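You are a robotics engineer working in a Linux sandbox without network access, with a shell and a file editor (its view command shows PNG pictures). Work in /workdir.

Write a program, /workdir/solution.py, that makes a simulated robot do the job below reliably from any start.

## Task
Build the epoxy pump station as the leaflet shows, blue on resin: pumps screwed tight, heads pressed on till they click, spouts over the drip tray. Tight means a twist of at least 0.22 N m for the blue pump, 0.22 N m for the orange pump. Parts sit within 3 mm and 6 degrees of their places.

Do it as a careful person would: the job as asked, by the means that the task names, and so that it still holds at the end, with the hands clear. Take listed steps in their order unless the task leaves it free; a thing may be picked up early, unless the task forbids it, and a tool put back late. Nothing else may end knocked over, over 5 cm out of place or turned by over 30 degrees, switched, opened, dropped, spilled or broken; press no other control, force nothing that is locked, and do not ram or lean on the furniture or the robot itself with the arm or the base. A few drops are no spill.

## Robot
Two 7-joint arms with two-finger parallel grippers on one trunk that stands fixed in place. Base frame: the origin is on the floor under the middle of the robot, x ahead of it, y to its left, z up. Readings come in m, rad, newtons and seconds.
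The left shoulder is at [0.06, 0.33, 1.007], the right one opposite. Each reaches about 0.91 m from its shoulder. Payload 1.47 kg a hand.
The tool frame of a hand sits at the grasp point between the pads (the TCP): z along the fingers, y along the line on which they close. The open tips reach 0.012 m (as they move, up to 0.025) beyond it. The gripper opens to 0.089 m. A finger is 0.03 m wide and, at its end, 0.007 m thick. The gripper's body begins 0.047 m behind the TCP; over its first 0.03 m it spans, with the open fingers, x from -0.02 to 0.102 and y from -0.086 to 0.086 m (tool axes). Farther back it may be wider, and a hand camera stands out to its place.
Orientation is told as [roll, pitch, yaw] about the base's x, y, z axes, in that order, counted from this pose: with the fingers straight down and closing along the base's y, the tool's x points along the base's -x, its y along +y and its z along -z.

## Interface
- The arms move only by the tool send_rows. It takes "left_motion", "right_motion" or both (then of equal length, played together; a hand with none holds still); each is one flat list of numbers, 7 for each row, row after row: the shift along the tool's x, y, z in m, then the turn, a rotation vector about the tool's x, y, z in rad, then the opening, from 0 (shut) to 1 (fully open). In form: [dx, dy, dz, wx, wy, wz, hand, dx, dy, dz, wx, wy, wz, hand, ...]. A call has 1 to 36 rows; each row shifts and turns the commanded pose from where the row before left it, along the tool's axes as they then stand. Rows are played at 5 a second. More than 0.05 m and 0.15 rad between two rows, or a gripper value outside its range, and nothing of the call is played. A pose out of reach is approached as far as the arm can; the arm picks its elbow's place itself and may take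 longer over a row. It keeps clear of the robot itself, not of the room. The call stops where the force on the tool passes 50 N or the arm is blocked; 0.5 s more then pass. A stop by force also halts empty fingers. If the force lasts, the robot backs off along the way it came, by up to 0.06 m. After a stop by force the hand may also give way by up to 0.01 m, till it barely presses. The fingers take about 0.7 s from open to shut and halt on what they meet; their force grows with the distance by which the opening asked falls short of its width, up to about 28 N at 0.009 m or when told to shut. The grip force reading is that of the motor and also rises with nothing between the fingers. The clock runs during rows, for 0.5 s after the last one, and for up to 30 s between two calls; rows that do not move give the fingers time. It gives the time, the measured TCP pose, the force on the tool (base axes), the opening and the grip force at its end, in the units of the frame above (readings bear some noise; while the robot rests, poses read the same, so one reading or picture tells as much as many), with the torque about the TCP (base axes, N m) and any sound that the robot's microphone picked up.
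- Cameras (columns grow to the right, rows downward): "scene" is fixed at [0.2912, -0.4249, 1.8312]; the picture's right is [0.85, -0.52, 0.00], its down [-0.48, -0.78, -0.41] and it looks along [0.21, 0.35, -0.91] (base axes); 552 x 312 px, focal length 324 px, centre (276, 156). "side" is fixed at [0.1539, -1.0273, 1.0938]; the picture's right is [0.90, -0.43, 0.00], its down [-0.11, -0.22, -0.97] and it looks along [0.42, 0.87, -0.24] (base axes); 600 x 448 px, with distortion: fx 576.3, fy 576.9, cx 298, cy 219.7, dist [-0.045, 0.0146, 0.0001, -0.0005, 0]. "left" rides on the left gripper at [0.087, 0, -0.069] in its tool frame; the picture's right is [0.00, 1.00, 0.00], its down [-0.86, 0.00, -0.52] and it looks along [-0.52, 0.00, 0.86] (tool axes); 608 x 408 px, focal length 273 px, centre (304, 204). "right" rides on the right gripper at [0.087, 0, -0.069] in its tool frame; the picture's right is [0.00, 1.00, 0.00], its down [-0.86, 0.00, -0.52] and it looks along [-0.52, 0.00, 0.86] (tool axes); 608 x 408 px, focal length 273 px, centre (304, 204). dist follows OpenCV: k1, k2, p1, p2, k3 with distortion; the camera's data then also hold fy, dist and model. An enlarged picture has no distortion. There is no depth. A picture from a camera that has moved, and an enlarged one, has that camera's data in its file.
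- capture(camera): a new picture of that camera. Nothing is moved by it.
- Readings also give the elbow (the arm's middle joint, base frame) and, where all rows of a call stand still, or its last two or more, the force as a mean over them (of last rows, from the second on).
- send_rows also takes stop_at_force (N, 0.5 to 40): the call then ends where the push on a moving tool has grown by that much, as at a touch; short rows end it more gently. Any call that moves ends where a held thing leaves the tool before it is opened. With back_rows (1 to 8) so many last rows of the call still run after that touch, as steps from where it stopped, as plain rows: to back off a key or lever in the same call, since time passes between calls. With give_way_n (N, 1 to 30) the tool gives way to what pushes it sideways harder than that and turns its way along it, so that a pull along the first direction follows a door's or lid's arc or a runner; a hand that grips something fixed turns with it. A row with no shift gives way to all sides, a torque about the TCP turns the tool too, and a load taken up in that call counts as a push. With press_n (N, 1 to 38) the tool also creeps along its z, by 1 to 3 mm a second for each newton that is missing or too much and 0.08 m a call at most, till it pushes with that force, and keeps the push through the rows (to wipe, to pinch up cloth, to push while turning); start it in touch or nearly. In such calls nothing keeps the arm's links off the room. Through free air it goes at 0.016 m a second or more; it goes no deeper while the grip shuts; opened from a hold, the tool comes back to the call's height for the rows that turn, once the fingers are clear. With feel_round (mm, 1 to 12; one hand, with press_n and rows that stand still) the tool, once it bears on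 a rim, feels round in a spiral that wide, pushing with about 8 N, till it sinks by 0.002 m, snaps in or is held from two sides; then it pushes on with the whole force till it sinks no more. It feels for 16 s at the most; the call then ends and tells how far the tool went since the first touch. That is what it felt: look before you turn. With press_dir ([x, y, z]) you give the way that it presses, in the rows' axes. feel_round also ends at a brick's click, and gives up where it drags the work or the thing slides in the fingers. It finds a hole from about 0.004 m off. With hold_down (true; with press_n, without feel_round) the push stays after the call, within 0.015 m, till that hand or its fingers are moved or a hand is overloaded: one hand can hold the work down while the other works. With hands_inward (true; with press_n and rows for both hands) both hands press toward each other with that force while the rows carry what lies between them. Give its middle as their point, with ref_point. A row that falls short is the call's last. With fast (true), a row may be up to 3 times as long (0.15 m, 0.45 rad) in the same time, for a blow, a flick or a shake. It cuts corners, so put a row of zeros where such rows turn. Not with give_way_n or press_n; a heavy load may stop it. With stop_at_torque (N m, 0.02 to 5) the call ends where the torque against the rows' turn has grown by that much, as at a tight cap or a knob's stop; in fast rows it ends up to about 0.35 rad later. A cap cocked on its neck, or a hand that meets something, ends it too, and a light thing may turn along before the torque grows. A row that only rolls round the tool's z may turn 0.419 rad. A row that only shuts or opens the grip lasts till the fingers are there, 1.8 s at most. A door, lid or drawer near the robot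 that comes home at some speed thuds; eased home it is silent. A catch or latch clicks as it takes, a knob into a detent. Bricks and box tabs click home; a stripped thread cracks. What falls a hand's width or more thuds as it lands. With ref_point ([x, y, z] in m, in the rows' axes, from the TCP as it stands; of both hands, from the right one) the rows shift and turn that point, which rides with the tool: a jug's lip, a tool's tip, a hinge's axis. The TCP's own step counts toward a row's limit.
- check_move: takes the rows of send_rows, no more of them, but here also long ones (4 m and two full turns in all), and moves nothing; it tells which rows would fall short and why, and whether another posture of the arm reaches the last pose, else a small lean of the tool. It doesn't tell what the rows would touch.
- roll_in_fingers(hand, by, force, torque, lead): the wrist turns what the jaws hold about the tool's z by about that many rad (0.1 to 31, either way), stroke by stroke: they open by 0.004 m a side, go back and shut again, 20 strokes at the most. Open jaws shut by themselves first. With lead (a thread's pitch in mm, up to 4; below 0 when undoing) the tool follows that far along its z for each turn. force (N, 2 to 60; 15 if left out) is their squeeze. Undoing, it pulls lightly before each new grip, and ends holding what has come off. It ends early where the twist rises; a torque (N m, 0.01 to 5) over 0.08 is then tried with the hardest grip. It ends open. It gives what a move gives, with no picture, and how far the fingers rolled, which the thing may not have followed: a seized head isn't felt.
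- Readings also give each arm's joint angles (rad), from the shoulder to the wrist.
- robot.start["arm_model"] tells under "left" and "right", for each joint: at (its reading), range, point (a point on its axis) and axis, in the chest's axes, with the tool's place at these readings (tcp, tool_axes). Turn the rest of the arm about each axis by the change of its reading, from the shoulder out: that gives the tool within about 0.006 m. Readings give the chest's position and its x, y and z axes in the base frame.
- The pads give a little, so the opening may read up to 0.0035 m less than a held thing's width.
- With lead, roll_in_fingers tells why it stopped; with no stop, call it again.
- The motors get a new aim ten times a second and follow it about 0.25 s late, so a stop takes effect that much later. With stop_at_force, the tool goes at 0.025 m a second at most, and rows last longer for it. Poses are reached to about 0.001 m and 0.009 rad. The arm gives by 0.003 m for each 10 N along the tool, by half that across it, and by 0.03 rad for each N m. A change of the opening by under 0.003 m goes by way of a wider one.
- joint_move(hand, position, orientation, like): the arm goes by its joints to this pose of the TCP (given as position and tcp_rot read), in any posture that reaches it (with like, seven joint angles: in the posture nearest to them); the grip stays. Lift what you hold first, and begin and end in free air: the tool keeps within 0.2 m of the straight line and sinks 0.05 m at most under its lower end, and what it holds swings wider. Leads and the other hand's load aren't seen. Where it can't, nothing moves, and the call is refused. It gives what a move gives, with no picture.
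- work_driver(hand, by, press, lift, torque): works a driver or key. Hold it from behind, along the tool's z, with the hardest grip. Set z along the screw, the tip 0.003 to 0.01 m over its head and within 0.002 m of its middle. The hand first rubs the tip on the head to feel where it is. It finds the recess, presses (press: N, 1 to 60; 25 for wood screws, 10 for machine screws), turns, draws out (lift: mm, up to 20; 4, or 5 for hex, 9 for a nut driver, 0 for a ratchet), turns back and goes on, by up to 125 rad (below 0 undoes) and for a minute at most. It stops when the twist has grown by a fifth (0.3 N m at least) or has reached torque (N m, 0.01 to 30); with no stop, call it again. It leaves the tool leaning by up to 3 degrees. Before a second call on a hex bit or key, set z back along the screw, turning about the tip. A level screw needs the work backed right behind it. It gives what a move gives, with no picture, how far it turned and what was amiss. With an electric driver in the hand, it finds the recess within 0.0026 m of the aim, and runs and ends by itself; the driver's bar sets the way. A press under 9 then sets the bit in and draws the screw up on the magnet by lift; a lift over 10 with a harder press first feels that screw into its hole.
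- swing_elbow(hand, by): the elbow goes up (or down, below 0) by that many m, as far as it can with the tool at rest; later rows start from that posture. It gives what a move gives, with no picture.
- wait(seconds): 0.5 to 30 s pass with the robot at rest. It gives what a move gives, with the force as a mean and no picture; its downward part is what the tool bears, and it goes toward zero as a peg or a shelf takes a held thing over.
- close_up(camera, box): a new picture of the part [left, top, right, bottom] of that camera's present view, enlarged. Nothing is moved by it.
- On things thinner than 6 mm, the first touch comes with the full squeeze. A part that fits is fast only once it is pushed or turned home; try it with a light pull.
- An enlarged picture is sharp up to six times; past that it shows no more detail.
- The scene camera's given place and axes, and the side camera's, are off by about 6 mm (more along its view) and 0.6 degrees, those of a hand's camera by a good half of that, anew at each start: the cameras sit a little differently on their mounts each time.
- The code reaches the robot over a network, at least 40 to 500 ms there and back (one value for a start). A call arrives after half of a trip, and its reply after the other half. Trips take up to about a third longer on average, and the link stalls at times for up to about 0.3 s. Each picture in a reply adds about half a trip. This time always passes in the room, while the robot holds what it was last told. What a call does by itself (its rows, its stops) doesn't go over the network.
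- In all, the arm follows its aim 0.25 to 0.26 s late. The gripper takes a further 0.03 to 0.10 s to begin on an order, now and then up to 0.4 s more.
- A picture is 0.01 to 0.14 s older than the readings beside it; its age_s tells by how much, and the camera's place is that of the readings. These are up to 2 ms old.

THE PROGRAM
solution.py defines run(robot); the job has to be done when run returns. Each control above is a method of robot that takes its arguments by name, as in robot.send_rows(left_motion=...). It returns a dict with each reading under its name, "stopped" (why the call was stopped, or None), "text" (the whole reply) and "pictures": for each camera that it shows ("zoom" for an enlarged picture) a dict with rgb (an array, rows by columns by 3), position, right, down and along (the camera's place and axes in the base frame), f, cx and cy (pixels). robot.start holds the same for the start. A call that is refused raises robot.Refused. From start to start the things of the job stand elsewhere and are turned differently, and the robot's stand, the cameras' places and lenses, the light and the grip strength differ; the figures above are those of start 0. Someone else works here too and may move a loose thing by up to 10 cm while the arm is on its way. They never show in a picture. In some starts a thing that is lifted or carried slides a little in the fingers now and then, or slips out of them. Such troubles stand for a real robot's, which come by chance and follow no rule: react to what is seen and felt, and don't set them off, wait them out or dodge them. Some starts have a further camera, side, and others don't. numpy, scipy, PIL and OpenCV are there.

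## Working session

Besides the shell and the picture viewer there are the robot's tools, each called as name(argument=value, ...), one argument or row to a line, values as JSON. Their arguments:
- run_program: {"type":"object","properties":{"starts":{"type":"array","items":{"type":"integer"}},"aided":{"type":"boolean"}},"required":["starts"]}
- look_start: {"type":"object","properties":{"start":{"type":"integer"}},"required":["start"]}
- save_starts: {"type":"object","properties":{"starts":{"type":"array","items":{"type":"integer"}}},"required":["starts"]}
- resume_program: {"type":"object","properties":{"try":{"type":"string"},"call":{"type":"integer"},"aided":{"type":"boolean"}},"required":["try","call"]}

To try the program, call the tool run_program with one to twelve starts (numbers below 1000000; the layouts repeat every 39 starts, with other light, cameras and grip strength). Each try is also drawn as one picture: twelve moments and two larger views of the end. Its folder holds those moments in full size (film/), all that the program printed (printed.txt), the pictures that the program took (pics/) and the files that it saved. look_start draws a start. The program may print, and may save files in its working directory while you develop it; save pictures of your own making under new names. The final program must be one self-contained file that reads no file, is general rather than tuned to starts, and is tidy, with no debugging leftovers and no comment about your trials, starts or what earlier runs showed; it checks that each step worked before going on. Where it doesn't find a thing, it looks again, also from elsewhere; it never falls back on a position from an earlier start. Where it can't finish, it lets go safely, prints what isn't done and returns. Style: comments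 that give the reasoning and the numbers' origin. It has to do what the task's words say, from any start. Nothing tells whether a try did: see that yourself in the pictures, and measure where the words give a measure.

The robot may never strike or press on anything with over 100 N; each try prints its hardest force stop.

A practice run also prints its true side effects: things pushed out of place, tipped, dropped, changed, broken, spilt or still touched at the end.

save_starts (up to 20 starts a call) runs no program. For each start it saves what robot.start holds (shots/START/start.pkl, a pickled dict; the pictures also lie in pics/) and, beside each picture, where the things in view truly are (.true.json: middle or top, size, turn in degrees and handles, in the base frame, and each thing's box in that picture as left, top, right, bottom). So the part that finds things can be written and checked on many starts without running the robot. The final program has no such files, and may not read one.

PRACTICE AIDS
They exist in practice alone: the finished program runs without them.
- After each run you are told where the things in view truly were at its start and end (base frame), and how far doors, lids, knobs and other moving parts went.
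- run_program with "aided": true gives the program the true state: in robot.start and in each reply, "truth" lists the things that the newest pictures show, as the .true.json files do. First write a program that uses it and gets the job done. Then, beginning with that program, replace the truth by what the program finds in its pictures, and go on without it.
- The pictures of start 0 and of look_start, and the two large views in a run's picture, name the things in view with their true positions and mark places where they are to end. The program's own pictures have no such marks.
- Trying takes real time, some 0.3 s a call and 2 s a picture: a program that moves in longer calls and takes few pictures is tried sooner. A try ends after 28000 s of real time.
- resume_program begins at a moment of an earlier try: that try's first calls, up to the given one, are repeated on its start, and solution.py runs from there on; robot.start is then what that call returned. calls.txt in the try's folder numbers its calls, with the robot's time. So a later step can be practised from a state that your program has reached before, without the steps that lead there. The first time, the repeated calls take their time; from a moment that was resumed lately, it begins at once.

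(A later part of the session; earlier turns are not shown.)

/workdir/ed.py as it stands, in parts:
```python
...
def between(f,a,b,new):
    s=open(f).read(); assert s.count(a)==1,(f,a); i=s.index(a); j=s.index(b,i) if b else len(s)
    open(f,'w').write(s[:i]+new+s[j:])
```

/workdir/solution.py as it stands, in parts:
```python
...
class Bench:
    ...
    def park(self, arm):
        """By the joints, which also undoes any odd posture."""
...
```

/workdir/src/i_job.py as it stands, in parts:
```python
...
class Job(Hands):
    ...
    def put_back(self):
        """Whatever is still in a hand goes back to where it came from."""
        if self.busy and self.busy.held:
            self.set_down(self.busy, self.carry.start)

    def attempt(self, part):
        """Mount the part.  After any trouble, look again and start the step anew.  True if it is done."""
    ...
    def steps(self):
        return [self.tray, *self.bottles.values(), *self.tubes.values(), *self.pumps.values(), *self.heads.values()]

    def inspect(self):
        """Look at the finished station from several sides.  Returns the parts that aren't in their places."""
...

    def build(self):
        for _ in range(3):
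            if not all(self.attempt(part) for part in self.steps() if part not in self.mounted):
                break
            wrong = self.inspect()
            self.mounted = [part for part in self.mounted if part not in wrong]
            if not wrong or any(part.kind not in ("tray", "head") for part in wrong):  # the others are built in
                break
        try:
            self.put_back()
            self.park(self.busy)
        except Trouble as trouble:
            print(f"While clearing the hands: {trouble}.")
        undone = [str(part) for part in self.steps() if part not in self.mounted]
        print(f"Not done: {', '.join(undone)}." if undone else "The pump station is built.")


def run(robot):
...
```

```bash
cd /workdir && cat src/f_plan.py src/x_debug.py; cat lg.sh dev.sh build.sh
```

```text
# ---------------------------------------------------------------------------
# Planning: all things stand on the bench and the hand comes from above, so a map of heights
# tells whether a pose is clear, and every pose straight above a clear one is clear too.
# ---------------------------------------------------------------------------

MAP_CORNER, MAP_SHAPE = np.array([0.0, -0.9]), (580, 900)


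def skin(pieces, spacing):
    """Points spread over the surface of the pieces."""
    points = []
    for piece in pieces:
        for triangle in piece.corners[ConvexHull(piece.corners).simplices]:
            n = int(np.linalg.norm(triangle - np.roll(triangle, 1, 0), axis=1).max() / spacing) + 1
            points.append(np.array([(i, j, n - i - j) for i in range(n + 1) for j in range(n + 1 - i)]) @ triangle / n)
    points = np.vstack([piece.corners for piece in pieces] + points)
    return points[np.unique((points / spacing).round(), axis=0, return_index=True)[1]]


@functools.lru_cache
def hand_skin(gap):
    pieces = hand_shape(gap)
    return np.vstack([skin(pieces[:2], 0.004), skin(pieces[2:], 0.012)])


def map_cells(points):
    cells = np.clip(((points[..., :2] - MAP_CORNER) / CELL).round().astype(int), 0, np.array(MAP_SHAPE) - 1)
    return cells[..., 0], cells[..., 1]


def disc(radius):
    offsets = CELL * np.arange(-round(radius / CELL), round(radius / CELL) + 1)
    return (np.hypot(offsets, offsets[:, None]) <= radius + 0.0009).astype(np.uint8)


class Terrain:
    def __init__(self, base=None, parts=()):
        self.heights = np.full(MAP_SHAPE, BENCH, np.float32) if base is None else base.heights.copy()
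        self.grown = {}
        for part in parts:
            rows, columns = map_cells(part.placed)
            patch = self.heights[rows.min():rows.max() + 1, columns.min():columns.max() + 1]
            lower = MAP_CORNER + CELL * np.array([rows.min(), columns.min()])
            patch[:] = np.maximum(patch, from_above(part.pose, part.pieces, lower, patch.shape, CELL)[0])

    def around(self, margin):
        """The greatest height within the margin of each cell."""
        if margin not in self.grown:
            self.grown[margin] = cv2.dilate(self.heights, disc(margin))
        return self.grown[margin]

    def headroom(self, poses, points, margins):
        """For each margin to the sides, how far the points could sink from each pose."""
        placed = apply(poses.astype(np.float32), points.astype(np.float32))
        cells = map_cells(placed)
        return [(placed[..., 2] - self.around(margin)[cells]).min(-1) for margin in margins]


def both_ways(*angles):
    return (*angles, *(-angle for angle in angles))


@dataclass(eq=False)
class Grip:
    """A way to take a part: some axis of it lies between the pads, and the hand may lean about the closing line."""
    width: float  # between the pads
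    opening: float  # on the way to it
    release: float  # on the way from it
    tips: tuple  # heights along the axis for the lowest corner of the fingers, the best first
    inset: float  # how far up the pads the axis should cross their middle
    leans: tuple = (0, 0.15, 0.3, 0.45, 0.6, 0.8, -0.2, -0.4, -0.6, -0.8)
    headings: tuple = (0,)
    offsets: tuple = (0,)  # from the axis, along the heading
    by_spout: bool = False  # the axis is the spout's, not the part's own
    drop: float = 0.0  # the fingers are in the way this far above the seat

    @property
    def axis(self):
        return SPOUT if self.by_spout else np.eye(4)


@dataclass
class Handling:
    symmetry: int  # turns about its axis that leave it the same
    entry: float  # how far above its seat it begins to engage
    grips: list  # for the standing part, then for the fallen one
    rests: list  # ways to lie after a fall: a tilt about y, after a spin about its axis
    tilts: tuple = ()  # from which it drops upright by itself; they let the hand lean further
    lift: float = 0.02


SIDEWAYS = np.pi / 2
SPOUT_DIP = 0.165  # a head on its side rolls until the spout's end, 0.062 m out, has sunk by 0.01 m
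# The grips on standing parts are deep, so that a part that slides a little in them is not lost.
HANDLING = {
    "tray": Handling(2, 0.004, [Grip(0.050, 0.064, 0.057, (0.005, 0.009, 0.011), 0, offsets=(0, -0.025, 0.025))],
                     [], [(tilt, 0, 0) for tilt in both_ways(0.1, 0.2)]),
    "bottle": Handling(4, 0.034, [Grip(0.052, 0.072, 0.062, (0.062, 0.072, 0.085), 0.018),
                                  Grip(0.052, 0.072, 0.066, (0.055, 0.07), 0.014, both_ways(0.6, 0.8, 1.0, SIDEWAYS))],
                       [(SIDEWAYS, 0)]),
    # A tube stands in a socket, or lies on its flange and its tip.  From there it goes straight into the bottle.
    "tube": Handling(24, 0.110, [Grip(0.012, 0.030, 0.022, (0.1145,), 0.008),
                                 Grip(0.012, 0.030, 0.030, (0.116,), 0.008, both_ways(1.49)),
                                 Grip(0.026, 0.042, 0.042, (0.091,), -0.001, both_ways(0.7, 0.85), drop=0.018)],
                     [(1.489, 0)], lift=0.05),
    # A pump lies on its collar, or on that and the edge of its neck.
    "pump": Handling(24, 0.021, [Grip(0.037, 0.052, 0.047, (0.004, 0.009, 0.013), 0.006),
                                 Grip(0.037, 0.052, 0.052, (0.003,), 0.006, both_ways(0.6, 0.8, 1.0, 1.2, SIDEWAYS, 1.8))],
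                     [(SIDEWAYS, 0), (1.83, 0)], [(0, tilt, 0) for tilt in both_ways(0.25)]),
    # Upside down, a head is laid on its side by the body; from there it is stood up by the spout.
    "head": Handling(1, 0.011, [Grip(0.0278, 0.042, 0.038, (0.003, 0.009, 0.014), 0.006,
                                     headings=both_ways(*(SIDEWAYS + 0.35 * np.arange(-2, 3)))),
                                Grip(0.0278, 0.042, 0.042, (0, -0.003), 0, both_ways(2.2, 2.4),
                                     both_ways(SPOUT_DIP, np.pi - SPOUT_DIP)),
                                Grip(0.0066, 0.018, 0.016, (0.018,), 0.004, both_ways(SIDEWAYS, SIDEWAYS + SPOUT_DIP),
                                     tuple(np.arange(24) * np.pi / 12), by_spout=True)],
                     [(SIDEWAYS, SPOUT_DIP), (-SIDEWAYS, -SPOUT_DIP), (np.pi, 0)],
                     [(0, tilt, 0) for tilt in both_ways(0.35, 0.5)]),
}


def rests(part, fallen):
    """The part on the bench, so many quarter turns off upright, in each way that it can stay like that."""
    ways = HANDLING[part.kind].rests if fallen else [(0, 0)]
    poses = [frame(turn=(0, tilt, 0)) @ frame(turn=UP * spin) for tilt, spin in ways if round(abs(tilt) / SIDEWAYS) == fallen]
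    return [shifted(pose, UP * (BENCH - apply(pose, part.corners)[:, 2].min())) for pose in poses]


def likenesses(part, pose):
    """The poses in which the part is in the same place."""
    count = HANDLING[part.kind].symmetry
    return np.array([pose @ frame(turn=UP * 2 * np.pi * k / count) for k in range(count)])


def arrivals(part, goal):
    """The poses in which the part may be let go on the goal, and their costs."""
    poses = likenesses(part, goal)
    if tilt_of(goal) > 0.1 or goal[2, 3] > BENCH + 0.015:
        return poses, np.zeros(len(poses))
    tilts = [(0, 0, 0), *HANDLING[part.kind].tilts]
    costs = np.repeat(8 * np.linalg.norm(tilts, axis=1), len(poses))
    poses = np.array([pose @ frame(turn=tilt) for tilt in tilts for pose in poses])
    poses[:, 2, 3] += goal[2, 3] - apply(poses, part.corners)[..., 2].min(1)
    return poses, costs


@functools.lru_cache
def grasps(grip, pieces):
    """The tool poses, in the part's frame, at which only the pads touch it, and their costs."""
    poses, costs = [], []
    for heading, offset, lean, tip in itertools.product(grip.headings, grip.offsets, grip.leans, grip.tips):
        ahead = offset + grip.inset * np.sin(lean)
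        tips = [ahead * np.cos(heading), ahead * np.sin(heading), tip + 0.015 * abs(np.sin(lean))]
        pose = grip.axis @ tool_pose(tips, heading, lean) @ frame(-UP * tip_reach(grip.width))
        points = apply(pose, hand_skin(grip.width + 0.006))
        if not any(((points @ piece.planes[:, :3].T + piece.planes[:, 3]).max(1) < 0.0008).any() for piece in pieces):
            poses.append(pose)
            costs.append(40 * abs(offset) + 150 * abs(tip - grip.tips[0]) + abs(np.sin(2 * heading)) / 2)
    return np.array(poses), np.array(costs)


def rate(arm, poses, gaps, terrain, rise):
    """What it costs to work at these tool poses, coming from that far above; infinite where it can't be done.

    The fingers move between the two gaps there.
    """
    flat = poses.reshape(-1, 4, 4)
    points = np.vstack([hand_skin(max(gaps)), *(finger.corners for finger in hand_shape(min(gaps))[:2])])
    slack = np.minimum(arm.slack(flat), arm.slack(shifted(flat, UP * rise)))
    facing = np.sum(flat[:, :3, 0] * unit((flat[:, :3, 3] - arm.shoulder) * [1, 1, 0]), -1)
    cost = np.where(slack > 0, ramp(slack, 0.04, 0) + 0.15 * (1 - facing) + 6 * (1 + flat[:, 2, 2]), np.inf)
    cost[flat[:, 2, 2] > -0.4] = np.inf  # the map of heights knows nothing of the forearm
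    usable = np.flatnonzero(np.isfinite(cost))
    for some in np.array_split(usable, len(usable) // 200 + 1):
        headrooms = terrain.headroom(flat[some], points, (0, 0.002, 0.006, 0.012, 0.024))
        for headroom, penalty in zip(headrooms, (np.inf, 2.0, 1.5, 0.8, 0.3)):
            cost[some] += np.where(headroom < 0.001, penalty, 0)
    return cost.reshape(poses.shape[:-2])


def route(arm, goal, points, terrain, margin, step):
    """Poses that take these points of the tool to the goal over what is in the way, and no higher."""
    start = arm.pose
    straight = np.array([start] + arm.line(start, goal, 0.01, 0.05))
    share = np.linspace(0, 1, len(straight))
    inward = unit((arm.shoulder - straight[len(straight) // 2, :3, 3]) * [1, 1, 0])
    choices = []
    for bow in (0, 0.04, 0.08, 0.14, -0.05, -0.1):  # at the edge of the reach, only a bowed way may be open
        poses = shifted(straight, bow * np.sin(np.pi * share)[:, None] * inward)
        gone = np.r_[0, np.cumsum(np.linalg.norm(np.diff(poses[:, :2, 3], axis=0), axis=1) + 0.003)]
        close, wide = poses[:, 2, 3] - terrain.headroom(poses, points, (0.004, margin))
        needed = np.where(np.minimum(gone, gone[-1] - gone) < margin, close + 0.008, wide + margin)
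        needed = np.maximum(needed, min(start[2, 3], goal[2, 3]) if arm.held else poses[:, 2, 3])
        needed[[0, -1]] = start[2, 3], goal[2, 3]
        poses[:, 2, 3] = np.max(needed - np.maximum(np.abs(gone - gone[:, None]) - margin / 2, 0), axis=1)
        poses = np.array([start, *poses, goal])
        length = np.linalg.norm(np.diff(poses[:, :3, 3], axis=0), axis=1).sum()
        choices.append((length + 30 * np.maximum(-arm.slack(poses[2:]), 0).max(), poses))
    poses = min(choices, key=lambda choice: choice[0])[1]
    fine = [pose for one, other in zip(poses, poses[1:]) for pose in arm.line(one, other, step / 5, 0.025)]
    rows = [start]
    for pose, following in zip(fine, fine[1:]):
        change = np.linalg.inv(rows[-1]) @ following
        if np.linalg.norm(change[:3, 3]) > step or np.linalg.norm(turn_of(change)) > 0.13:
            rows.append(pose)
    return rows[1:] + [goal]


# ======================= development only =======================
import pickle, time, traceback, os
np.set_printoptions(precision=1, suppress=True, linewidth=200)
_real_run = run
_S = dict(truth={}, n=0, t=0.0, calls=0, job=None)
def _log(*a):
    print(f"[{_S['t']:6.1f} c{_S['calls']}]", *a)
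class _Spy:
    def __init__(s, robot):
        s._r = robot; s.start = robot.start; s.Refused = robot.Refused; s._keep(robot.start)
    def _keep(s, r):
        if r.get('truth'):
            _S['last'] = r['truth']
            for t in r['truth']:
                if 'centre' in t and t['name'] != 'dip tube':
                    old = _S['truth'].get(t['name']); job = _S['job']
                    if old and job and np.linalg.norm(np.array(old['centre']) - t['centre']) > 0.004 and t['name'].endswith(('pump', 'head', 'bottle', 'drip tray', 'stand')) and not (job.carry and _name(job.carry.part) == t['name'] and _S.get('grasped') is job.carry):
                        _log('!!! MOVED', t['name'], old['centre'], '->', t['centre'], 'tilt', t.get('tilt'), 'last seen at', old['t'])
                    t['t'] = _S['t']; _S['truth'][t['name']] = t
        if 'time' in r: _S['t'] = r['time']
    def __getattr__(s, name):
        f = getattr(s._r, name)
        def g(**k):
            try: r = f(**k)
            except s.Refused as e:
                _log('REFUSED', name, e); raise
            _S['calls'] += 1; s._keep(r)
            heard = [l for l in r.get('text', '').splitlines() if 'heard' in l]
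            if r.get('stopped') or heard: _log('   ', name, {a: b for a, b in k.items() if 'motion' not in a and a != 'press_dir'}, 'stopped:', str(r.get('stopped'))[:90], heard)
            return r
        return g
def _name(part):
    return {'stand': 'pump stand', 'tray': 'steel drip tray', 'tube': 'dip tube', 'pump': f'{part.colour} pump', 'head': f'{part.colour} pump head',
            'bottle': ('resin' if part.colour == 'blue' else 'hardener') + ' dispenser bottle'}.get(part.kind)
def _true(part):
    name = _name(part)
    if part.pose is None: return None
    if part.kind == 'tube':
        c = [t for t in _S.get('last', []) if t['name'] == name]
        return min(c, key=lambda t: np.linalg.norm(t['centre'] - part.middle)) if c else None
    return _S['truth'].get(name)
def _err(part):
    t = _true(part)
    if t is None: return f'at {part.pose[:3, 3] * 1000} tilt {np.degrees(tilt_of(part.pose)):.1f}' if part.pose is not None else 'NONE'
    c = part.corners; mid = apply(part.pose, [(c.min(0) + c.max(0)) / 2])[0]
    sym = {'tray': 180, 'bottle': 90, 'head': 360, 'stand': 360}.get(part.kind)
    dy = (np.degrees(yaw_of(part.pose)) - t['yaw'] + sym / 2) % sym - sym / 2 if sym else 0
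    return f"err {(mid - t['centre']) * 1000} yaw {dy:.1f} tilt {np.degrees(tilt_of(part.pose)):.1f}/{t.get('tilt')}"
def _draw(view, part, pose, others, tag):
    im = np.ascontiguousarray(view.rgb).copy()
    pts = view.outline(part, pose, others)[0]
    for u in view.project(apply(pose, pts)) if len(pts) else ():
        cv2.circle(im, tuple(np.round(u * 16).astype(int)), 10, (0, 255, 0), -1, cv2.LINE_AA, 4)
    _S['n'] += 1
    cv2.imwrite(f"f{_S['n']:03d}_{tag}_{part.colour}{part.kind}.jpg", im[..., ::-1])
    return _S['n']
_fit = fit
def fit(part, views, others, freedom, reach=0.004, guess=None, arm=None):
    pose, shown = _fit(part, views, others, freedom, reach, guess, arm)
    _S['fit'] = views, pose, shown
    return pose, shown
def _wrap(cls, name, before=None, after=None):
    f = getattr(cls, name)
    def g(self, *a, **k):
        state = before(self, *a, **k) if before else None
        try: r = f(self, *a, **k)
        except Exception as e:
            if after: after(self, e, state, *a, **k)
            raise
        if after: after(self, r, state, *a, **k)
        return r
    setattr(cls, name, g)
def _confirmed(self, r, state, part, views, *a, **k):
    v, pose, shown = _S['fit']
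    n = _draw(views[-1], part, pose, self.others(part), 'confirm')
    _log(f'  confirm {part} f{n} shown {shown:.2f} moved {(pose[:3, 3] - state[:3, 3]) * 1000}', _err(part), r if isinstance(r, Exception) else '')
_wrap(Bench, 'confirm', lambda s, part, *a, **k: part.pose, _confirmed)
def _held(self, r, state, arm, *a, **k):
    if isinstance(r, Exception) or not arm.held: return _log('  hold', r)
    part = arm.held; v = _S['fit'][0]; shown = _fit(part, v, self.others(part), loose(1e-5, 0, 0, 0, 0, 0), 0.001)[1]
    n = _draw(v[-1], part, part.pose, self.others(part), 'hold')
    _log(f'  hold {part} f{n} shown {shown:.2f} moved {(part.pose[:3, 3] - state[:3, 3]) * 1000} gap {arm.gap:.4f}', _err(part))
_wrap(Hands, 'check_hold', lambda s, arm, *a, **k: arm.held.pose, _held)
def _planned(self, r, t0, part, goals):
    if isinstance(r, Exception): return _log('PLAN', part, r)
    tool = r.start @ r.grasp
    _log('PLAN', r.part, 'fallen', r.part.fallen, 'cost %.1f' % r.cost, r.arm.side, 'w', r.grip.width, 'tool', tool[:3, 3] * 1000, 'angles', np.degrees(wrap(tool_angles(tool))), 'slack %.3f' % r.arm.slack(tool), 'goal', r.goal[:3, 3] * 1000, '%.0f' % np.degrees(tilt_of(r.goal)), 'cpu %.1f' % (time.process_time() - t0))
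_wrap(Hands, 'plan', lambda *a: time.process_time(), _planned)
def _dump(self, name):
    pickle.dump(dict(poses=[p.pose for p in self.parts], fixed=self.fixed.heights.astype(np.float32), floor=self.floor, mounts=[a.mount for a in self.arms], whites=[a.white for a in self.arms],
                     mounted=[self.parts.index(p) for p in self.mounted]), open(name, 'wb'))
def _stock(self, r, state):
    _log('STOCK', r, [a.mount * 1000 for a in self.arms])
    for p in self.parts: _log('   ', p, _err(p))
    _dump(self, 'stock.pkl')
_wrap(Bench, 'take_stock', None, _stock)
_wrap(Bench, 'search', lambda s, part, *a, **k: _log('SEARCH', part), lambda s, r, st, part, *a, **k: _log('  found', part, r, _err(part)))
def _travelled(self, r, state, arm, goal, *a, **k):
    e = np.linalg.inv(goal) @ arm.pose
    if isinstance(r, Exception) or np.linalg.norm(e[:3, 3]) > 0.006 or arm.reading('elbow')[2] < 1.05:
        _log('  travel', arm.side, r, 'err', e[:3, 3] * 1000, turn_of(e) * 1000, 'elbow', arm.reading('elbow') * 1000, 'q', arm.reading('joint angles'), 'slack %.3f' % arm.slack(goal))
_wrap(Bench, 'travel', None, _travelled)
_wrap(Arm, 'picture', None, lambda s, r, st, *a: (lambda d: np.linalg.norm(d) > 0.4 and _log('  creep', d))(((s.pose @ s.camera)[:3, 3] - r['position']) * 1000))
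_wrap(Job, 'press', None, lambda s, r, st, part: _log('  pressed', part, r))
_wrap(Job, 'aim', lambda s, part: _S['calls'], lambda s, r, st, part: _S['calls'] > st and _log('  aimed', part, r))
def _settled(self, r, state, goal, *a, **k):
    e = np.linalg.inv(goal) @ self.pose
    if np.linalg.norm(e[:3, 3]) > 0.0015 or np.linalg.norm(turn_of(e)) > 0.015:
        _log('  settle', _S['calls'] - state, 'err', e[:3, 3] * 1000, turn_of(e) * 1000)
_wrap(Arm, 'settle', lambda *a, **k: _S['calls'], _settled)
_wrap(Job, 'insert', None, lambda s, r, st, arm, *a, **k: _log('  insert', r, 'force', arm.reading('wrist_force')))

_wrap(Job, 'stroke_plan', None, lambda s, r, st, *a: _log('  stroke', r if isinstance(r, Exception) else (r[0].arm.side, round(r[0].cost, 1), np.degrees(tool_angles(r[0].start @ r[0].grasp)), r[1])))
_wrap(Job, 'tighten', lambda *a: _S['calls'], lambda s, r, st, arm, axis, room: _log('  tighten', r, 'steps', _S['calls'] - st, 'room %.2f' % room, arm.reading('wrist_torque') * 100, arm.reading('wrist_force')))
_wrap(Job, 'seated', None, lambda s, r, st, part, *a: s.off_seat(part)[0] < 0.02 and _log('  seated', part, r, np.array(s.off_seat(part)) * 1000))
_wrap(Bench, 'examine', None, lambda s, r, st, part, sought, others, poses: _log('  examine', part, r, len(poses), [(p[:3, 3] * 1000, round(np.degrees(tilt_of(p)))) for p in poses[:4]], 'shown %.2f' % _S['fit'][2], _err(part)))
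_wrap(Job, 'mount', lambda s, part: _log('MOUNT', part), lambda s, r, st, part: (_log('  mounted', part, r, _err(part)), _dump(s, f'state{len(s.mounted)}.pkl')))
_wrap(Hands, 'shut', lambda s, *a: _S.update(grasped=s.carry))
_wrap(Job, 'build', lambda s: _S.update(job=s))
def run(robot):
    t0 = time.time()
    try: _real_run(_Spy(robot))
    except Exception: _log('CRASH', traceback.format_exc())
    _log('END real %.0f cpu %.0f' % (time.time() - t0, time.process_time()))
    print(' ' * 2600)
#!/bin/sh
# lg.sh run start from-pattern nlines
grep -v -E 'MOVED (spinner|bearing)|^ *$' runs/$1_start$2/printed.txt | grep -m1 -A${4:-20} -E "$3" | cut -c1-${5:-190}
cd /workdir; sh build.sh; cat lib.py src/x_debug.py > solution.py; python -c "import solution"
cd /workdir/src; cat [a-w]_*.py > ../lib.py
```

```bash
cd /workdir && cat ed.py && python - <<'EOF'
from ed import *
between('src/i_job.py', '    def build(self):', '        undone = [', '''    def build(self):
        try:
            for _ in range(3):
                if not all(self.attempt(part) for part in self.steps() if part not in self.mounted):
                    break
                wrong = self.inspect()
                self.mounted = [part for part in self.mounted if part not in wrong]
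                if not wrong or any(part.kind not in ("tray", "head") for part in wrong):  # the others are built in
                    break
        except Trouble as trouble:
            print(f"The last look failed: {trouble}.")
        try:
            self.put_back()
            self.park(self.busy)
        except Trouble as trouble:
            print(f"While clearing the hands: {trouble}.")
''')
EOF
sed -n '/def build/,$p' src/i_job.py; sh dev.sh; wc -l solution.py
```

```text
def sub(f,*pairs):
    s=open(f).read()
    for a,b in pairs:
        assert s.count(a)==1,(f,a,s.count(a))
        s=s.replace(a,b)
    open(f,'w').write(s)
def between(f,a,b,new):
    s=open(f).read(); assert s.count(a)==1,(f,a); i=s.index(a); j=s.index(b,i) if b else len(s)
    open(f,'w').write(s[:i]+new+s[j:])
    def build(self):
        try:
            for _ in range(3):
                if not all(self.attempt(part) for part in self.steps() if part not in self.mounted):
                    break
                wrong = self.inspect()
                self.mounted = [part for part in self.mounted if part not in wrong]
                if not wrong or any(part.kind not in ("tray", "head") for part in wrong):  # the others are built in
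                    break
        except Trouble as trouble:
            print(f"The last look failed: {trouble}.")
        try:
            self.put_back()
            self.park(self.busy)
        except Trouble as trouble:
            print(f"While clearing the hands: {trouble}.")
        undone = [str(part) for part in self.steps() if part not in self.mounted]
        print(f"Not done: {', '.join(undone)}." if undone else "The pump station is built.")


def run(robot):
    Job(robot).build()
1857 solution.py
```

run_program(
  starts=[39,44,48,49,51,52,53,54,55,56,57,58],
  aided=true,
)

```text
start 39: the program ran to its end; ended at 1373 s after 884 calls; force stops 0; side effects: none; picture: runs/024_start39/film.png
truly, at the start (base frame, m): pump stand middle [0.531, -0.013, 0.761], turned 179.0 degrees; steel drip tray middle [0.474, 0.241, 0.752], turned -83.0 degrees; resin dispenser bottle middle [0.547, 0.298, 0.805], turned 82.0 degrees; dip tube middle [0.634, -0.35, 0.807], turned -90.0 degrees; hardener dispenser bottle middle [0.708, 0.043, 0.801], turned 55.0 degrees; dip tube middle [0.704, -0.351, 0.807], turned -90.0 degrees; blue pump middle [0.542, -0.154, 0.771], turned -57.0 degrees; blue pump head middle [0.615, -0.534, 0.752], turned -54.0 degrees; orange pump middle [0.646, -0.257, 0.775], turned 73.0 degrees; orange pump head middle [0.525, -0.256, 0.756], turned 175.0 degrees; bottle tray middle [0.558, 0.252, 0.746], turned -83.0 degrees; red lead middle [0.486, 0.453, 0.743]; red plug middle [0.59, 0.42, 0.747], turned -90.0 degrees; spinner motor middle [0.705, -0.671, 0.788], turned -90.0 degrees; red plug middle [0.59, 0.486, 0.747], turned -90.0 degrees
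truly, at the end (base frame, m): pump stand middle [0.531, -0.013, 0.761], turned 179.0 degrees; steel drip tray middle [0.531, 0.028, 0.757], turned -1.0 degrees; resin dispenser bottle middle [0.581, -0.049, 0.81], turned 89.0 degrees; dip tube middle [0.481, -0.048, 0.825], turned -79.0 degrees; hardener dispenser bottle middle [0.481, -0.048, 0.81], turned 89.0 degrees; dip tube middle [0.582, -0.049, 0.825], turned -65.0 degrees; blue pump middle [0.581, -0.049, 0.889], turned 71.0 degrees; blue pump head middle [0.581, -0.023, 0.921], turned 179.0 degrees; orange pump middle [0.481, -0.048, 0.889], turned 16.0 degrees; orange pump head middle [0.481, -0.022, 0.92], turned 180.0 degrees; yellow lead middle [0.486, 0.601, 0.743]; red lead middle [0.486, 0.453, 0.743]

start 44: the program did not end by itself; ended at 235 s after 190 calls; force stops 0; side effects: none; picture: runs/024_start44/film.png
truly, at the start (base frame, m): pump stand middle [0.71, -0.053, 0.761], turned 90.0 degrees; steel drip tray middle [0.568, 0.222, 0.752], turned -88.0 degrees; resin dispenser bottle middle [0.49, 0.004, 0.801], turned -144.0 degrees; dip tube middle [0.687, -0.374, 0.807], turned -86.0 degrees; hardener dispenser bottle middle [0.703, 0.352, 0.801], turned -170.0 degrees; dip tube middle [0.757, -0.369, 0.807], turned -86.0 degrees; blue pump middle [0.535, -0.321, 0.775], turned -91.0 degrees; blue pump head middle [0.55, -0.108, 0.752], turned 172.0 degrees; orange pump middle [0.486, -0.093, 0.771], turned -22.0 degrees; orange pump head middle [0.465, -0.19, 0.752], turned -11.0 degrees; bottle tray middle [0.653, 0.224, 0.746], turned -88.0 degrees; red lead middle [0.536, 0.453, 0.743]; red plug middle [0.64, 0.42, 0.747], turned -90.0 degrees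; pump tray middle [0.653, -0.327, 0.76], turned -86.0 degrees
truly, at the end (base frame, m): pump stand middle [0.71, -0.053, 0.761], turned 90.0 degrees; steel drip tray middle [0.568, 0.222, 0.752], turned -88.0 degrees; resin dispenser bottle middle [0.49, 0.004, 0.801], turned -144.0 degrees; dip tube middle [0.687, -0.374, 0.807], turned -86.0 degrees; hardener dispenser bottle middle [0.703, 0.352, 0.801], turned -170.0 degrees; dip tube middle [0.757, -0.369, 0.807], turned -86.0 degrees; blue pump middle [0.535, -0.321, 0.775], turned -91.0 degrees; blue pump head middle [0.55, -0.108, 0.752], turned 172.0 degrees; orange pump middle [0.486, -0.093, 0.771], turned -22.0 degrees; orange pump head middle [0.465, -0.19, 0.752], turned -11.0 degrees; bottle tray middle [0.653, 0.224, 0.746], turned -88.0 degrees; pump station leaflet middle [0.918, -0.085, 0.873], turned -90.0 degrees; pump tray middle [0.653, -0.327, 0.76], turned -86.0 degrees
c36]   creep [-0.5 -1.4 -0.4]
[  42.0 c38]   creep [-0.5 -1.4 -0.4]
[  45.1 c41]   creep [-0.2 -1.6 -0.2]
[  46.7 c43]   creep [-0.1 -1.4 -0.2]
[  48.2 c45]   creep [ 0.1 -1.4 -0.3]
[  52.6 c48]   creep [-0.4 -1.5 -0.2]
[  54.2 c50]   creep [-0.3 -1.3 -0.2]
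[  55.8 c52]   creep [-0.3 -1.3 -0.2]
[  59.0 c55]   creep [-0.3 -1.1 -0.4]
[  60.5 c57]   creep [-0.4 -0.9 -0.5]
[  62.1 c59]   creep [-0.4 -1.  -0.5]
[  65.3 c62]   creep [-0.4 -1.4 -0.1]
[  66.9 c64]   creep [-0.4 -1.3 -0.1]
[  68.4 c66]   creep [-0.5 -1.3 -0.1]
[  76.3 c71]   creep [ 0.1 -1.2  0. ]
[  77.9 c73]   creep [-0.  -1.3 -0.1]
[  79.5 c75]   creep [-0.  -1.3 -0.1]
[  82.9 c78]   creep [ 0.2 -1.5  0. ]
[  84.5 c80]   creep [-0.  -1.7  0. ]
[  86.0 c82]   creep [-0.  -1.7  0. ]
[  89.2 c85]   creep [-0.  -1.2  0.1]
[  90.8 c87]   creep [-0.  -1.4 -0. ]
[  92.4 c89]   creep [-0.  -1.4  0.1]
[  96.2 c92]   creep [ 0.1 -1.4  0.1]
[  97.8 c94]   creep [-0.1 -0.9  0.1]
[  99.3 c96]   creep [-0.1 -0.9  0.1]
[ 102.5 c99]   creep [ 0.1 -0.9  0.4]
[ 104.1 c101]   creep [ 0.  -1.1  0.2]
[ 105.7 c103]   creep [ 0.  -1.2  0.2]
[ 108.9 c106]   creep [-0.  -0.9 -0. ]
[ 110.5 c108]   creep [ 0.2 -1.2 -0.1]
[ 112.0 c110]   creep [ 0.2 -1.2 -0.1]
[ 116.1 c113]   creep [ 0.1 -1.7 -0.2]
[ 117.7 c115]   creep [ 0.1 -1.5 -0.2]
[ 119.3 c117]   creep [ 0.1 -1.5 -0.2]
[ 122.5 c120]   creep [ 0.3 -1.4  0.2]
[ 124.1 c122]   creep [ 0.2 -1.5  0.1]
[ 125.6 c124]   creep [ 0.1 -1.5  0.1]
[ 128.8 c127]   creep [-0.3 -2.   0. ]
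[ 130.4 c129]   creep [ 0.  -1.4 -0.3]
[ 132.0 c131]   creep [ 0.  -1.4 -0.3]
[ 156.3 c134]   creep [-0.6 -0.7 -0.4]
[ 157.9 c136]   creep [-0.5 -1.3 -0.1]
[ 159.4 c138]   creep [-0.5 -1.3 -0.1]
[ 164.3 c141]   creep [ 0.  -1.4 -0.1]
[ 165.9 c143]   creep [ 0.  -1.3 -0. ]
[ 167.5 c145]   creep [ 0.  -1.2 -0. ]
[ 172.4 c148]   creep [-0.2 -1.  -0.1]
[ 174.0 c150]   creep [-0.2 -1.4 -0. ]
[ 175.6 c152]   creep [-0.1 -1.4 -0. ]
[ 181.4 c155]   creep [ 0.6 -1.2 -0.2]
[ 182.9 c157]   creep [ 0.4 -1.  -0.1]
[ 184.5 c159]   creep [ 0.4 -1.  -0.1]
[ 204.8 c164]   creep [-0.8 -0.3 -0.2]
[ 206.4 c166]   creep [-0.9 -0.6 -0.5]
[ 207.9 c168]   creep [-0.9 -0.6 -0.4]
[ 212.7 c171]   creep [-0.5 -1.3 -0.5]
[ 214.2 c173]   creep [-0.6 -1.1 -0.1]
[ 215.8 c175]   creep [-0.6 -1.1 -0.1]
[ 220.8 c178]   creep [-0.9 -1.  -0.7]
[ 222.4 c180]   creep [-0.6 -1.  -0.5]
[ 224.0 c182]   creep [-0.6 -1.  -0.5]
[ 229.9 c185]   creep [ 0.7 -0.7 -0.2]
[ 231.4 c187]   creep [ 0.5 -0.7 -0.1]
[ 233.0 c189]   creep [ 0.5 -0.7 -0.1]

start 48: the program ran to its end; ended at 1053 s after 870 calls; force stops 0; side effects: none; picture: runs/024_start48/film.png
truly, at the start (base frame, m): pump stand middle [0.557, -0.104, 0.761], turned -95.0 degrees; steel drip tray middle [0.557, 0.154, 0.752], turned 0.0 degrees; resin dispenser bottle middle [0.418, -0.111, 0.801], turned 75.0 degrees; dip tube middle [0.583, -0.389, 0.807], turned -89.0 degrees; hardener dispenser bottle middle [0.548, 0.251, 0.805], turned -112.0 degrees; dip tube middle [0.653, -0.388, 0.807], turned -89.0 degrees; blue pump middle [0.691, -0.152, 0.771], turned 0.0 degrees; blue pump head middle [0.362, -0.206, 0.752], turned -12.0 degrees; orange pump middle [0.512, -0.407, 0.775], turned -169.0 degrees; orange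 pump head middle [0.53, -0.573, 0.752], turned 86.0 degrees; pump tray middle [0.552, -0.34, 0.76], turned -89.0 degrees; bottle tray middle [0.556, 0.209, 0.746], turned -80.0 degrees; thumb nut middle [0.65, -0.545, 0.75], turned -90.0 degrees; thumb nut middle [0.71, -0.545, 0.75], turned -90.0 degrees; red plug middle [0.54, 0.37, 0.747], turned -90.0 degrees; support bridge middle [0.715, -0.61, 0.761], turned -90.0 degrees
truly, at the end (base frame, m): pump stand middle [0.557, -0.104, 0.761], turned -95.0 degrees; steel drip tray middle [0.517, -0.101, 0.757], turned 85.0 degrees; resin dispenser bottle middle [0.597, -0.057, 0.81], turned 85.0 degrees; dip tube middle [0.589, -0.156, 0.825], turned -59.0 degrees; hardener dispenser bottle middle [0.588, -0.156, 0.81], turned 175.0 degrees; dip tube middle [0.598, -0.057, 0.825], turned -63.0 degrees; blue pump middle [0.597, -0.057, 0.889], turned -31.0 degrees; blue pump head middle [0.571, -0.054, 0.92], turned -95.0 degrees; orange pump middle [0.588, -0.156, 0.889], turned 116.0 degrees; orange pump head middle [0.563, -0.154, 0.92], turned -95.0 degrees; yellow lead middle [0.436, 0.551, 0.743]; red lead middle [0.436, 0.403, 0.743]; yellow plug middle [0.54, 0.584, 0.747], turned -90.0 degrees; yellow plug middle [0.54, 0.518, 0.747], turned -90.0 degrees; red plug middle [0.54, 0.436, 0.747], turned -90.0 degrees

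start 49: the program ran to its end; ended at 1067 s after 883 calls; force stops 0; side effects: none; picture: runs/024_start49/film.png
truly, at the start (base frame, m): pump stand middle [0.6, -0.098, 0.761], turned 5.0 degrees; steel drip tray middle [0.568, 0.16, 0.752], turned 177.0 degrees; resin dispenser bottle middle [0.709, -0.259, 0.801], turned 56.0 degrees; dip tube middle [0.665, -0.46, 0.807], turned -90.0 degrees; hardener dispenser bottle middle [0.608, 0.056, 0.805], turned -94.0 degrees; dip tube middle [0.735, -0.46, 0.807], turned -90.0 degrees; blue pump middle [0.638, -0.394, 0.775], turned -166.0 degrees; blue pump head middle [0.501, -0.243, 0.752], turned -9.0 degrees; orange pump middle [0.617, -0.228, 0.771], turned 37.0 degrees; orange pump head middle [0.561, -0.477, 0.756], turned -105.0 degrees; bottle tray middle [0.608, 0.117, 0.746], turned -89.0 degrees; pump tray middle [0.635, -0.41, 0.76], turned -90.0 degrees
truly, at the end (base frame, m): pump stand middle [0.6, -0.098, 0.761], turned 5.0 degrees; steel drip tray middle [0.604, -0.139, 0.757], turned -175.0 degrees; resin dispenser bottle middle [0.548, -0.067, 0.81], turned 95.0 degrees; dip tube middle [0.647, -0.059, 0.825], turned -59.0 degrees; hardener dispenser bottle middle [0.648, -0.059, 0.81], turned -86.0 degrees; dip tube middle [0.549, -0.067, 0.825], turned -42.0 degrees; blue pump middle [0.548, -0.067, 0.889], turned -110.0 degrees; blue pump head middle [0.55, -0.092, 0.921], turned 6.0 degrees; orange pump middle [0.648, -0.059, 0.889], turned -27.0 degrees; orange pump head middle [0.65, -0.084, 0.92], turned 5.0 degrees; yellow lead middle [0.536, 0.501, 0.743]

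start 51: the program ran to its end; ended at 1251 s after 909 calls; force stops 0; side effects: none; picture: runs/024_start51/film.png
truly, at the start (base frame, m): pump stand middle [0.699, -0.003, 0.761], turned 70.0 degrees; steel drip tray middle [0.61, 0.292, 0.752], turned 60.0 degrees; resin dispenser bottle middle [0.524, 0.126, 0.801], turned -85.0 degrees; dip tube middle [0.665, -0.31, 0.807], turned -90.0 degrees; hardener dispenser bottle middle [0.721, 0.292, 0.805], turned -146.0 degrees; dip tube middle [0.735, -0.31, 0.807], turned -90.0 degrees; blue pump middle [0.494, -0.023, 0.771], turned -52.0 degrees; blue pump head middle [0.785, -0.219, 0.752], turned -41.0 degrees; orange pump middle [0.616, -0.414, 0.771], turned -176.0 degrees; orange pump head middle [0.492, -0.105, 0.752], turned 180.0 degrees; pump tray middle [0.635, -0.26, 0.76], turned -90.0 degrees; bottle tray middle [0.617, 0.291, 0.746], turned -89.0 degrees
truly, at the end (base frame, m): pump stand middle [0.698, -0.003, 0.761], turned 70.0 degrees; steel drip tray middle [0.735, -0.017, 0.757], turned -111.0 degrees; resin dispenser bottle middle [0.648, -0.037, 0.81], turned -20.0 degrees; dip tube middle [0.648, -0.038, 0.825], turned -66.0 degrees; hardener dispenser bottle middle [0.682, 0.056, 0.81], turned 160.0 degrees; dip tube middle [0.682, 0.056, 0.825], turned -70.0 degrees; blue pump middle [0.648, -0.037, 0.889], turned -113.0 degrees; blue pump head middle [0.67, -0.05, 0.92], turned 60.0 degrees; orange pump middle [0.682, 0.056, 0.889], turned -175.0 degrees; orange pump head middle [0.706, 0.047, 0.92], turned 70.0 degrees; red lead middle [0.536, 0.503, 0.743]; yellow lead middle [0.536, 0.651, 0.743]

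start 52: the program ran to its end; ended at 1241 s after 870 calls; force stops 0; side effects: none; picture: runs/024_start52/film.png
truly, at the start (base frame, m): pump stand middle [0.608, -0.101, 0.761], turned -71.0 degrees; steel drip tray middle [0.452, 0.141, 0.752], turned -85.0 degrees; resin dispenser bottle middle [0.549, 0.195, 0.805], turned 15.0 degrees; dip tube middle [0.568, -0.402, 0.807], turned -89.0 degrees; hardener dispenser bottle middle [0.637, 0.156, 0.805], turned -83.0 degrees; dip tube middle [0.638, -0.402, 0.807], turned -89.0 degrees; blue pump middle [0.437, -0.097, 0.771], turned 93.0 degrees; blue pump head middle [0.634, -0.483, 0.752], turned 75.0 degrees; orange pump middle [0.743, -0.468, 0.771], turned -96.0 degrees; orange pump head middle [0.677, -0.288, 0.756], turned 142.0 degrees; bottle tray middle [0.537, 0.148, 0.746], turned -85.0 degrees; red plug middle [0.54, 0.37, 0.747], turned -90.0 degrees; red lead middle [0.436, 0.403, 0.743]; spinner motor middle [0.655, -0.721, 0.788], turned -90.0 degrees; red plug middle [0.54, 0.436, 0.747], turned -90.0 degrees; thumb nut middle [0.65, -0.545, 0.75], turned -90.0 degrees
truly, at the end (base frame, m): pump stand middle [0.608, -0.101, 0.761], turned -71.0 degrees; steel drip tray middle [0.57, -0.115, 0.757], turned 109.0 degrees; resin dispenser bottle middle [0.624, -0.041, 0.81], turned -71.0 degrees; dip tube middle [0.625, -0.041, 0.825], turned -48.0 degrees; hardener dispenser bottle middle [0.658, -0.136, 0.81], turned -71.0 degrees; dip tube middle [0.658, -0.136, 0.825], turned -70.0 degrees; blue pump middle [0.624, -0.041, 0.889], turned 92.0 degrees; blue pump head middle [0.6, -0.05, 0.921], turned -71.0 degrees; orange pump middle [0.658, -0.136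, 0.889], turned -71.0 degrees; orange pump head middle [0.633, -0.145, 0.92], turned -71.0 degrees; yellow lead middle [0.436, 0.551, 0.743]; red lead middle [0.436, 0.403, 0.743]; yellow plug middle [0.54, 0.584, 0.747], turned -90.0 degrees; yellow plug middle [0.54, 0.518, 0.747], turned -90.0 degrees; red plug middle [0.54, 0.436, 0.747], turned -90.0 degrees

start 53: the program ran to its end; ended at 1405 s after 896 calls; force stops 0; side effects: none; picture: runs/024_start53/film.png
truly, at the start (base frame, m): pump stand middle [0.419, 0.046, 0.761], turned 7.0 degrees; steel drip tray middle [0.426, 0.331, 0.752], turned -93.0 degrees; resin dispenser bottle middle [0.512, 0.379, 0.805], turned -43.0 degrees; dip tube middle [0.515, -0.26, 0.807], turned -90.0 degrees; hardener dispenser bottle middle [0.583, 0.151, 0.801], turned -110.0 degrees; dip tube middle [0.585, -0.26, 0.807], turned -90.0 degrees; blue pump middle [0.571, -0.059, 0.771], turned 172.0 degrees; blue pump head middle [0.351, -0.136, 0.756], turned -169.0 degrees; orange pump middle [0.526, -0.403, 0.771], turned -111.0 degrees; orange pump head middle [0.427, -0.426, 0.752], turned -104.0 degrees; pump tray middle [0.485, -0.21, 0.76], turned -90.0 degrees; bottle tray middle [0.511, 0.327, 0.746], turned -93.0 degrees; thumb nut middle [0.6, -0.395, 0.75], turned -90.0 degrees; thumb nut middle [0.66, -0.395, 0.75], turned -90.0 degrees; red plug middle [0.49, 0.52, 0.747], turned -90.0 degrees; pump station leaflet middle [0.784, 0.028, 0.873], turned -89.0 degrees
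truly, at the end (base frame, m): pump stand middle [0.419, 0.046, 0.761], turned 7.0 degrees; steel drip tray middle [0.425, 0.006, 0.757], turned 7.0 degrees; resin dispenser bottle middle [0.365, 0.074, 0.81], turned -173.0 degrees; dip tube middle [0.465, 0.088, 0.825], turned -55.0 degrees; hardener dispenser bottle middle [0.464, 0.087, 0.81], turned -83.0 degrees; dip tube middle [0.365, 0.074, 0.825], turned -40.0 degrees; blue pump middle [0.365, 0.074, 0.889], turned -159.0 degrees; blue pump head middle [0.368, 0.049, 0.921], turned 7.0 degrees; orange pump middle [0.464, 0.087, 0.889], turned -58.0 degrees; orange pump head middle [0.468, 0.062, 0.92], turned 7.0 degrees; red lead middle [0.386, 0.553, 0.743]; yellow lead middle [0.386, 0.701, 0.743]; red plug middle [0.49, 0.586, 0.747], turned -90.0 degrees; red plug middle [0.49, 0.52, 0.747], turned -90.0 degrees; yellow plug middle [0.489, 0.668, 0.747], turned -90.0 degrees; spinner motor middle [0.605, -0.571, 0.788], turned -90.0 degrees

start 54: the program ran to its end; ended at 1189 s after 930 calls; force stops 0; side effects: none; picture: runs/024_start54/film.png
truly, at the start (base frame, m): pump stand middle [0.609, 0.029, 0.761], turned -163.0 degrees; steel drip tray middle [0.489, 0.301, 0.752], turned -101.0 degrees; resin dispenser bottle middle [0.674, 0.287, 0.805], turned -30.0 degrees; dip tube middle [0.645, -0.319, 0.807], turned -89.0 degrees; hardener dispenser bottle middle [0.572, 0.335, 0.805], turned -175.0 degrees; dip tube middle [0.715, -0.318, 0.807], turned -89.0 degrees; blue pump middle [0.507, -0.414, 0.771], turned 110.0 degrees; blue pump head middle [0.672, -0.124, 0.752], turned 97.0 degrees; orange pump middle [0.472, -0.123, 0.771], turned -35.0 degrees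; orange pump head middle [0.567, -0.219, 0.756], turned 123.0 degrees; bottle tray middle [0.572, 0.284, 0.746], turned -101.0 degrees; pump tray middle [0.615, -0.27, 0.76], turned -89.0 degrees; red plug middle [0.59, 0.47, 0.747], turned -90.0 degrees; red lead middle [0.486, 0.503, 0.743]
truly, at the end (base frame, m): pump stand middle [0.609, 0.029, 0.761], turned -163.0 degrees; steel drip tray middle [0.598, 0.068, 0.757], turned 17.0 degrees; resin dispenser bottle middle [0.667, 0.009, 0.81], turned 17.0 degrees; dip tube middle [0.667, 0.009, 0.825], turned -61.0 degrees; hardener dispenser bottle middle [0.571, -0.02, 0.81], turned -163.0 degrees; dip tube middle [0.572, -0.02, 0.825], turned -72.0 degrees; blue pump middle [0.667, 0.009, 0.889], turned -151.0 degrees; blue pump head middle [0.66, 0.034, 0.921], turned -163.0 degrees; orange pump middle [0.571, -0.02, 0.889], turned -16.0 degrees; orange pump head middle [0.564, 0.005, 0.92], turned -163.0 degrees; red lead middle [0.486, 0.503, 0.743]; yellow lead middle [0.486, 0.651, 0.743]

start 55: the program ran to its end; ended at 1244 s after 846 calls; force stops 0; side effects: none; picture: runs/024_start55/film.png
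truly, at the start (base frame, m): pump stand middle [0.65, 0.026, 0.761], turned -98.0 degrees; steel drip tray middle [0.573, 0.217, 0.752], turned -175.0 degrees; resin dispenser bottle middle [0.66, 0.411, 0.801], turned -110.0 degrees; dip tube middle [0.623, -0.297, 0.807], turned -91.0 degrees; hardener dispenser bottle middle [0.471, 0.099, 0.801], turned -159.0 degrees; dip tube middle [0.693, -0.299, 0.807], turned -91.0 degrees; blue pump middle [0.482, -0.279, 0.775], turned 115.0 degrees; blue pump head middle [0.45, -0.19, 0.756], turned -123.0 degrees; orange pump middle [0.518, -0.11, 0.771], turned -2.0 degrees; orange pump head middle [0.48, -0.003, 0.752], turned -155.0 degrees; bottle tray middle [0.585, 0.26, 0.746], turned -90.0 degrees; pump tray middle [0.594, -0.247, 0.76], turned -91.0 degrees
truly, at the end (base frame, m): pump stand middle [0.65, 0.026, 0.761], turned -98.0 degrees; steel drip tray middle [0.611, 0.03, 0.757], turned 83.0 degrees; resin dispenser bottle middle [0.691, 0.07, 0.81], turned 172.0 degrees; dip tube middle [0.692, 0.071, 0.825], turned -60.0 degrees; hardener dispenser bottle middle [0.678, -0.028, 0.81], turned 173.0 degrees; dip tube middle [0.678, -0.029, 0.825], turned -71.0 degrees; blue pump middle [0.691, 0.07, 0.889], turned -78.0 degrees; blue pump head middle [0.666, 0.074, 0.921], turned -98.0 degrees; orange pump middle [0.678, -0.028, 0.889], turned -87.0 degrees; orange pump head middle [0.653, -0.025, 0.92], turned -97.0 degrees; red lead middle [0.486, 0.503, 0.743]; yellow lead middle [0.486, 0.651, 0.743]

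start 56: the program ran to its end; ended at 1519 s after 943 calls; force stops 0; side effects: none; picture: runs/024_start56/film.png
truly, at the start (base frame, m): pump stand middle [0.693, -0.102, 0.761], turned 83.0 degrees; steel drip tray middle [0.555, 0.148, 0.752], turned -84.0 degrees; resin dispenser bottle middle [0.721, 0.126, 0.805], turned -24.0 degrees; dip tube middle [0.665, -0.41, 0.807], turned -90.0 degrees; hardener dispenser bottle middle [0.635, 0.159, 0.805], turned 162.0 degrees; dip tube middle [0.735, -0.41, 0.807], turned -90.0 degrees; blue pump middle [0.758, -0.358, 0.775], turned -58.0 degrees; blue pump head middle [0.636, -0.537, 0.752], turned -98.0 degrees; orange pump middle [0.552, -0.099, 0.771], turned 63.0 degrees; orange pump head middle [0.51, -0.194, 0.752], turned -150.0 degrees; bottle tray middle [0.639, 0.156, 0.746], turned -84.0 degrees; pump tray middle [0.635, -0.36, 0.76], turned -90.0 degrees; red lead middle [0.536, 0.403, 0.743]; red plug middle [0.64, 0.37, 0.747], turned -90.0 degrees; red plug middle [0.64, 0.436, 0.747], turned -90.0 degrees
truly, at the end (base frame, m): pump stand middle [0.693, -0.102, 0.761], turned 83.0 degrees; steel drip tray middle [0.734, -0.106, 0.757], turned -97.0 degrees; resin dispenser bottle middle [0.653, -0.147, 0.81], turned -7.0 degrees; dip tube middle [0.652, -0.147, 0.825], turned -69.0 degrees; hardener dispenser bottle middle [0.664, -0.048, 0.81], turned 173.0 degrees; dip tube middle [0.664, -0.048, 0.825], turned -69.0 degrees; blue pump middle [0.653, -0.147, 0.889], turned -51.0 degrees; blue pump head middle [0.678, -0.15, 0.921], turned 83.0 degrees; orange pump middle [0.664, -0.048, 0.889], turned -26.0 degrees; orange pump head middle [0.69, -0.051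, 0.92], turned 83.0 degrees; yellow lead middle [0.536, 0.551, 0.743]

start 57: the program ran to its end; ended at 1152 s after 922 calls; force stops 0; side effects: none; picture: runs/024_start57/film.png
truly, at the start (base frame, m): pump stand middle [0.551, -0.139, 0.761], turned 7.0 degrees; steel drip tray middle [0.614, 0.214, 0.752], turned 81.0 degrees; resin dispenser bottle middle [0.446, 0.03, 0.801], turned -176.0 degrees; dip tube middle [0.538, -0.393, 0.807], turned -90.0 degrees; hardener dispenser bottle middle [0.664, -0.006, 0.801], turned 90.0 degrees; dip tube middle [0.608, -0.393, 0.807], turned -90.0 degrees; blue pump middle [0.409, -0.307, 0.775], turned 18.0 degrees; blue pump head middle [0.51, -0.509, 0.752], turned -105.0 degrees; orange pump middle [0.39, -0.194, 0.771], turned 146.0 degrees; orange pump head middle [0.788, -0.438, 0.752], turned -133.0 degrees; pump tray middle [0.508, -0.344, 0.76], turned -90.0 degrees; thumb nut middle [0.65, -0.545, 0.75], turned -90.0 degrees; thumb nut middle [0.71, -0.545, 0.75], turned -90.0 degrees; bottle tray middle [0.541, 0.21, 0.746], turned -95.0 degrees; thumb nut middle [0.77, -0.545, 0.75], turned -90.0 degrees; support bridge middle [0.715, -0.61, 0.761], turned -90.0 degrees
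truly, at the end (base frame, m): pump stand middle [0.551, -0.139, 0.761], turned 7.0 degrees; steel drip tray middle [0.556, -0.179, 0.757], turned -173.0 degrees; resin dispenser bottle middle [0.497, -0.11, 0.81], turned -173.0 degrees; dip tube middle [0.596, -0.099, 0.825], turned -63.0 degrees; hardener dispenser bottle middle [0.597, -0.099, 0.81], turned 97.0 degrees; dip tube middle [0.496, -0.11, 0.825], turned -69.0 degrees; blue pump middle [0.497, -0.11, 0.889], turned 62.0 degrees; blue pump head middle [0.5, -0.136, 0.921], turned 7.0 degrees; orange pump middle [0.597, -0.099, 0.889], turned 175.0 degrees; orange pump head middle [0.6, -0.124, 0.92], turned 6.0 degrees; yellow lead middle [0.436, 0.551, 0.743]; red lead middle [0.436, 0.403, 0.743]; yellow plug middle [0.54, 0.584, 0.747], turned -90.0 degrees; yellow plug middle [0.54, 0.518, 0.747], turned -90.0 degrees; red plug middle [0.54, 0.436, 0.747], turned -90.0 degrees

start 58: the program ran to its end; ended at 1184 s after 950 calls; force stops 0; side effects: none; picture: runs/024_start58/film.png
truly, at the start (base frame, m): pump stand middle [0.575, -0.05, 0.761], turned -90.0 degrees; steel drip tray middle [0.437, 0.216, 0.752], turned -87.0 degrees; resin dispenser bottle middle [0.428, -0.023, 0.801], turned -105.0 degrees; dip tube middle [0.555, -0.367, 0.807], turned -92.0 degrees; hardener dispenser bottle middle [0.57, 0.256, 0.805], turned -115.0 degrees; dip tube middle [0.625, -0.369, 0.807], turned -92.0 degrees; blue pump middle [0.695, -0.058, 0.771], turned 16.0 degrees; blue pump head middle [0.564, -0.287, 0.756], turned -152.0 degrees; orange pump middle [0.406, -0.284, 0.775], turned -74.0 degrees; orange pump head middle [0.42, -0.101, 0.752], turned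 -108.0 degrees; bottle tray middle [0.522, 0.22, 0.746], turned -87.0 degrees; pump tray middle [0.526, -0.316, 0.76], turned -92.0 degrees; red plug middle [0.54, 0.42, 0.747], turned -90.0 degrees; red lead middle [0.436, 0.453, 0.743]
truly, at the end (base frame, m): pump stand middle [0.575, -0.05, 0.761], turned -90.0 degrees; steel drip tray middle [0.536, -0.049, 0.757], turned -90.0 degrees; resin dispenser bottle middle [0.61, 0.0, 0.81], turned -90.0 degrees; dip tube middle [0.611, 0.0, 0.825], turned -62.0 degrees; hardener dispenser bottle middle [0.61, -0.1, 0.81], turned -90.0 degrees; dip tube middle [0.611, -0.099, 0.825], turned -78.0 degrees; blue pump middle [0.61, 0.0, 0.889], turned 125.0 degrees; blue pump head middle [0.585, 0.0, 0.92], turned -90.0 degrees; orange pump middle [0.61, -0.1, 0.889], turned -41.0 degrees; orange pump head middle [0.585, -0.1, 0.92], turned -90.0 degrees; yellow lead middle [0.436, 0.601, 0.743]; red lead middle [0.436, 0.453, 0.743]; yellow plug middle [0.54, 0.568, 0.747], turned -90.0 degrees; red plug middle [0.54, 0.486, 0.747], turned -90.0 degrees; yellow plug middle [0.539, 0.634, 0.747], turned -90.0 degrees
```

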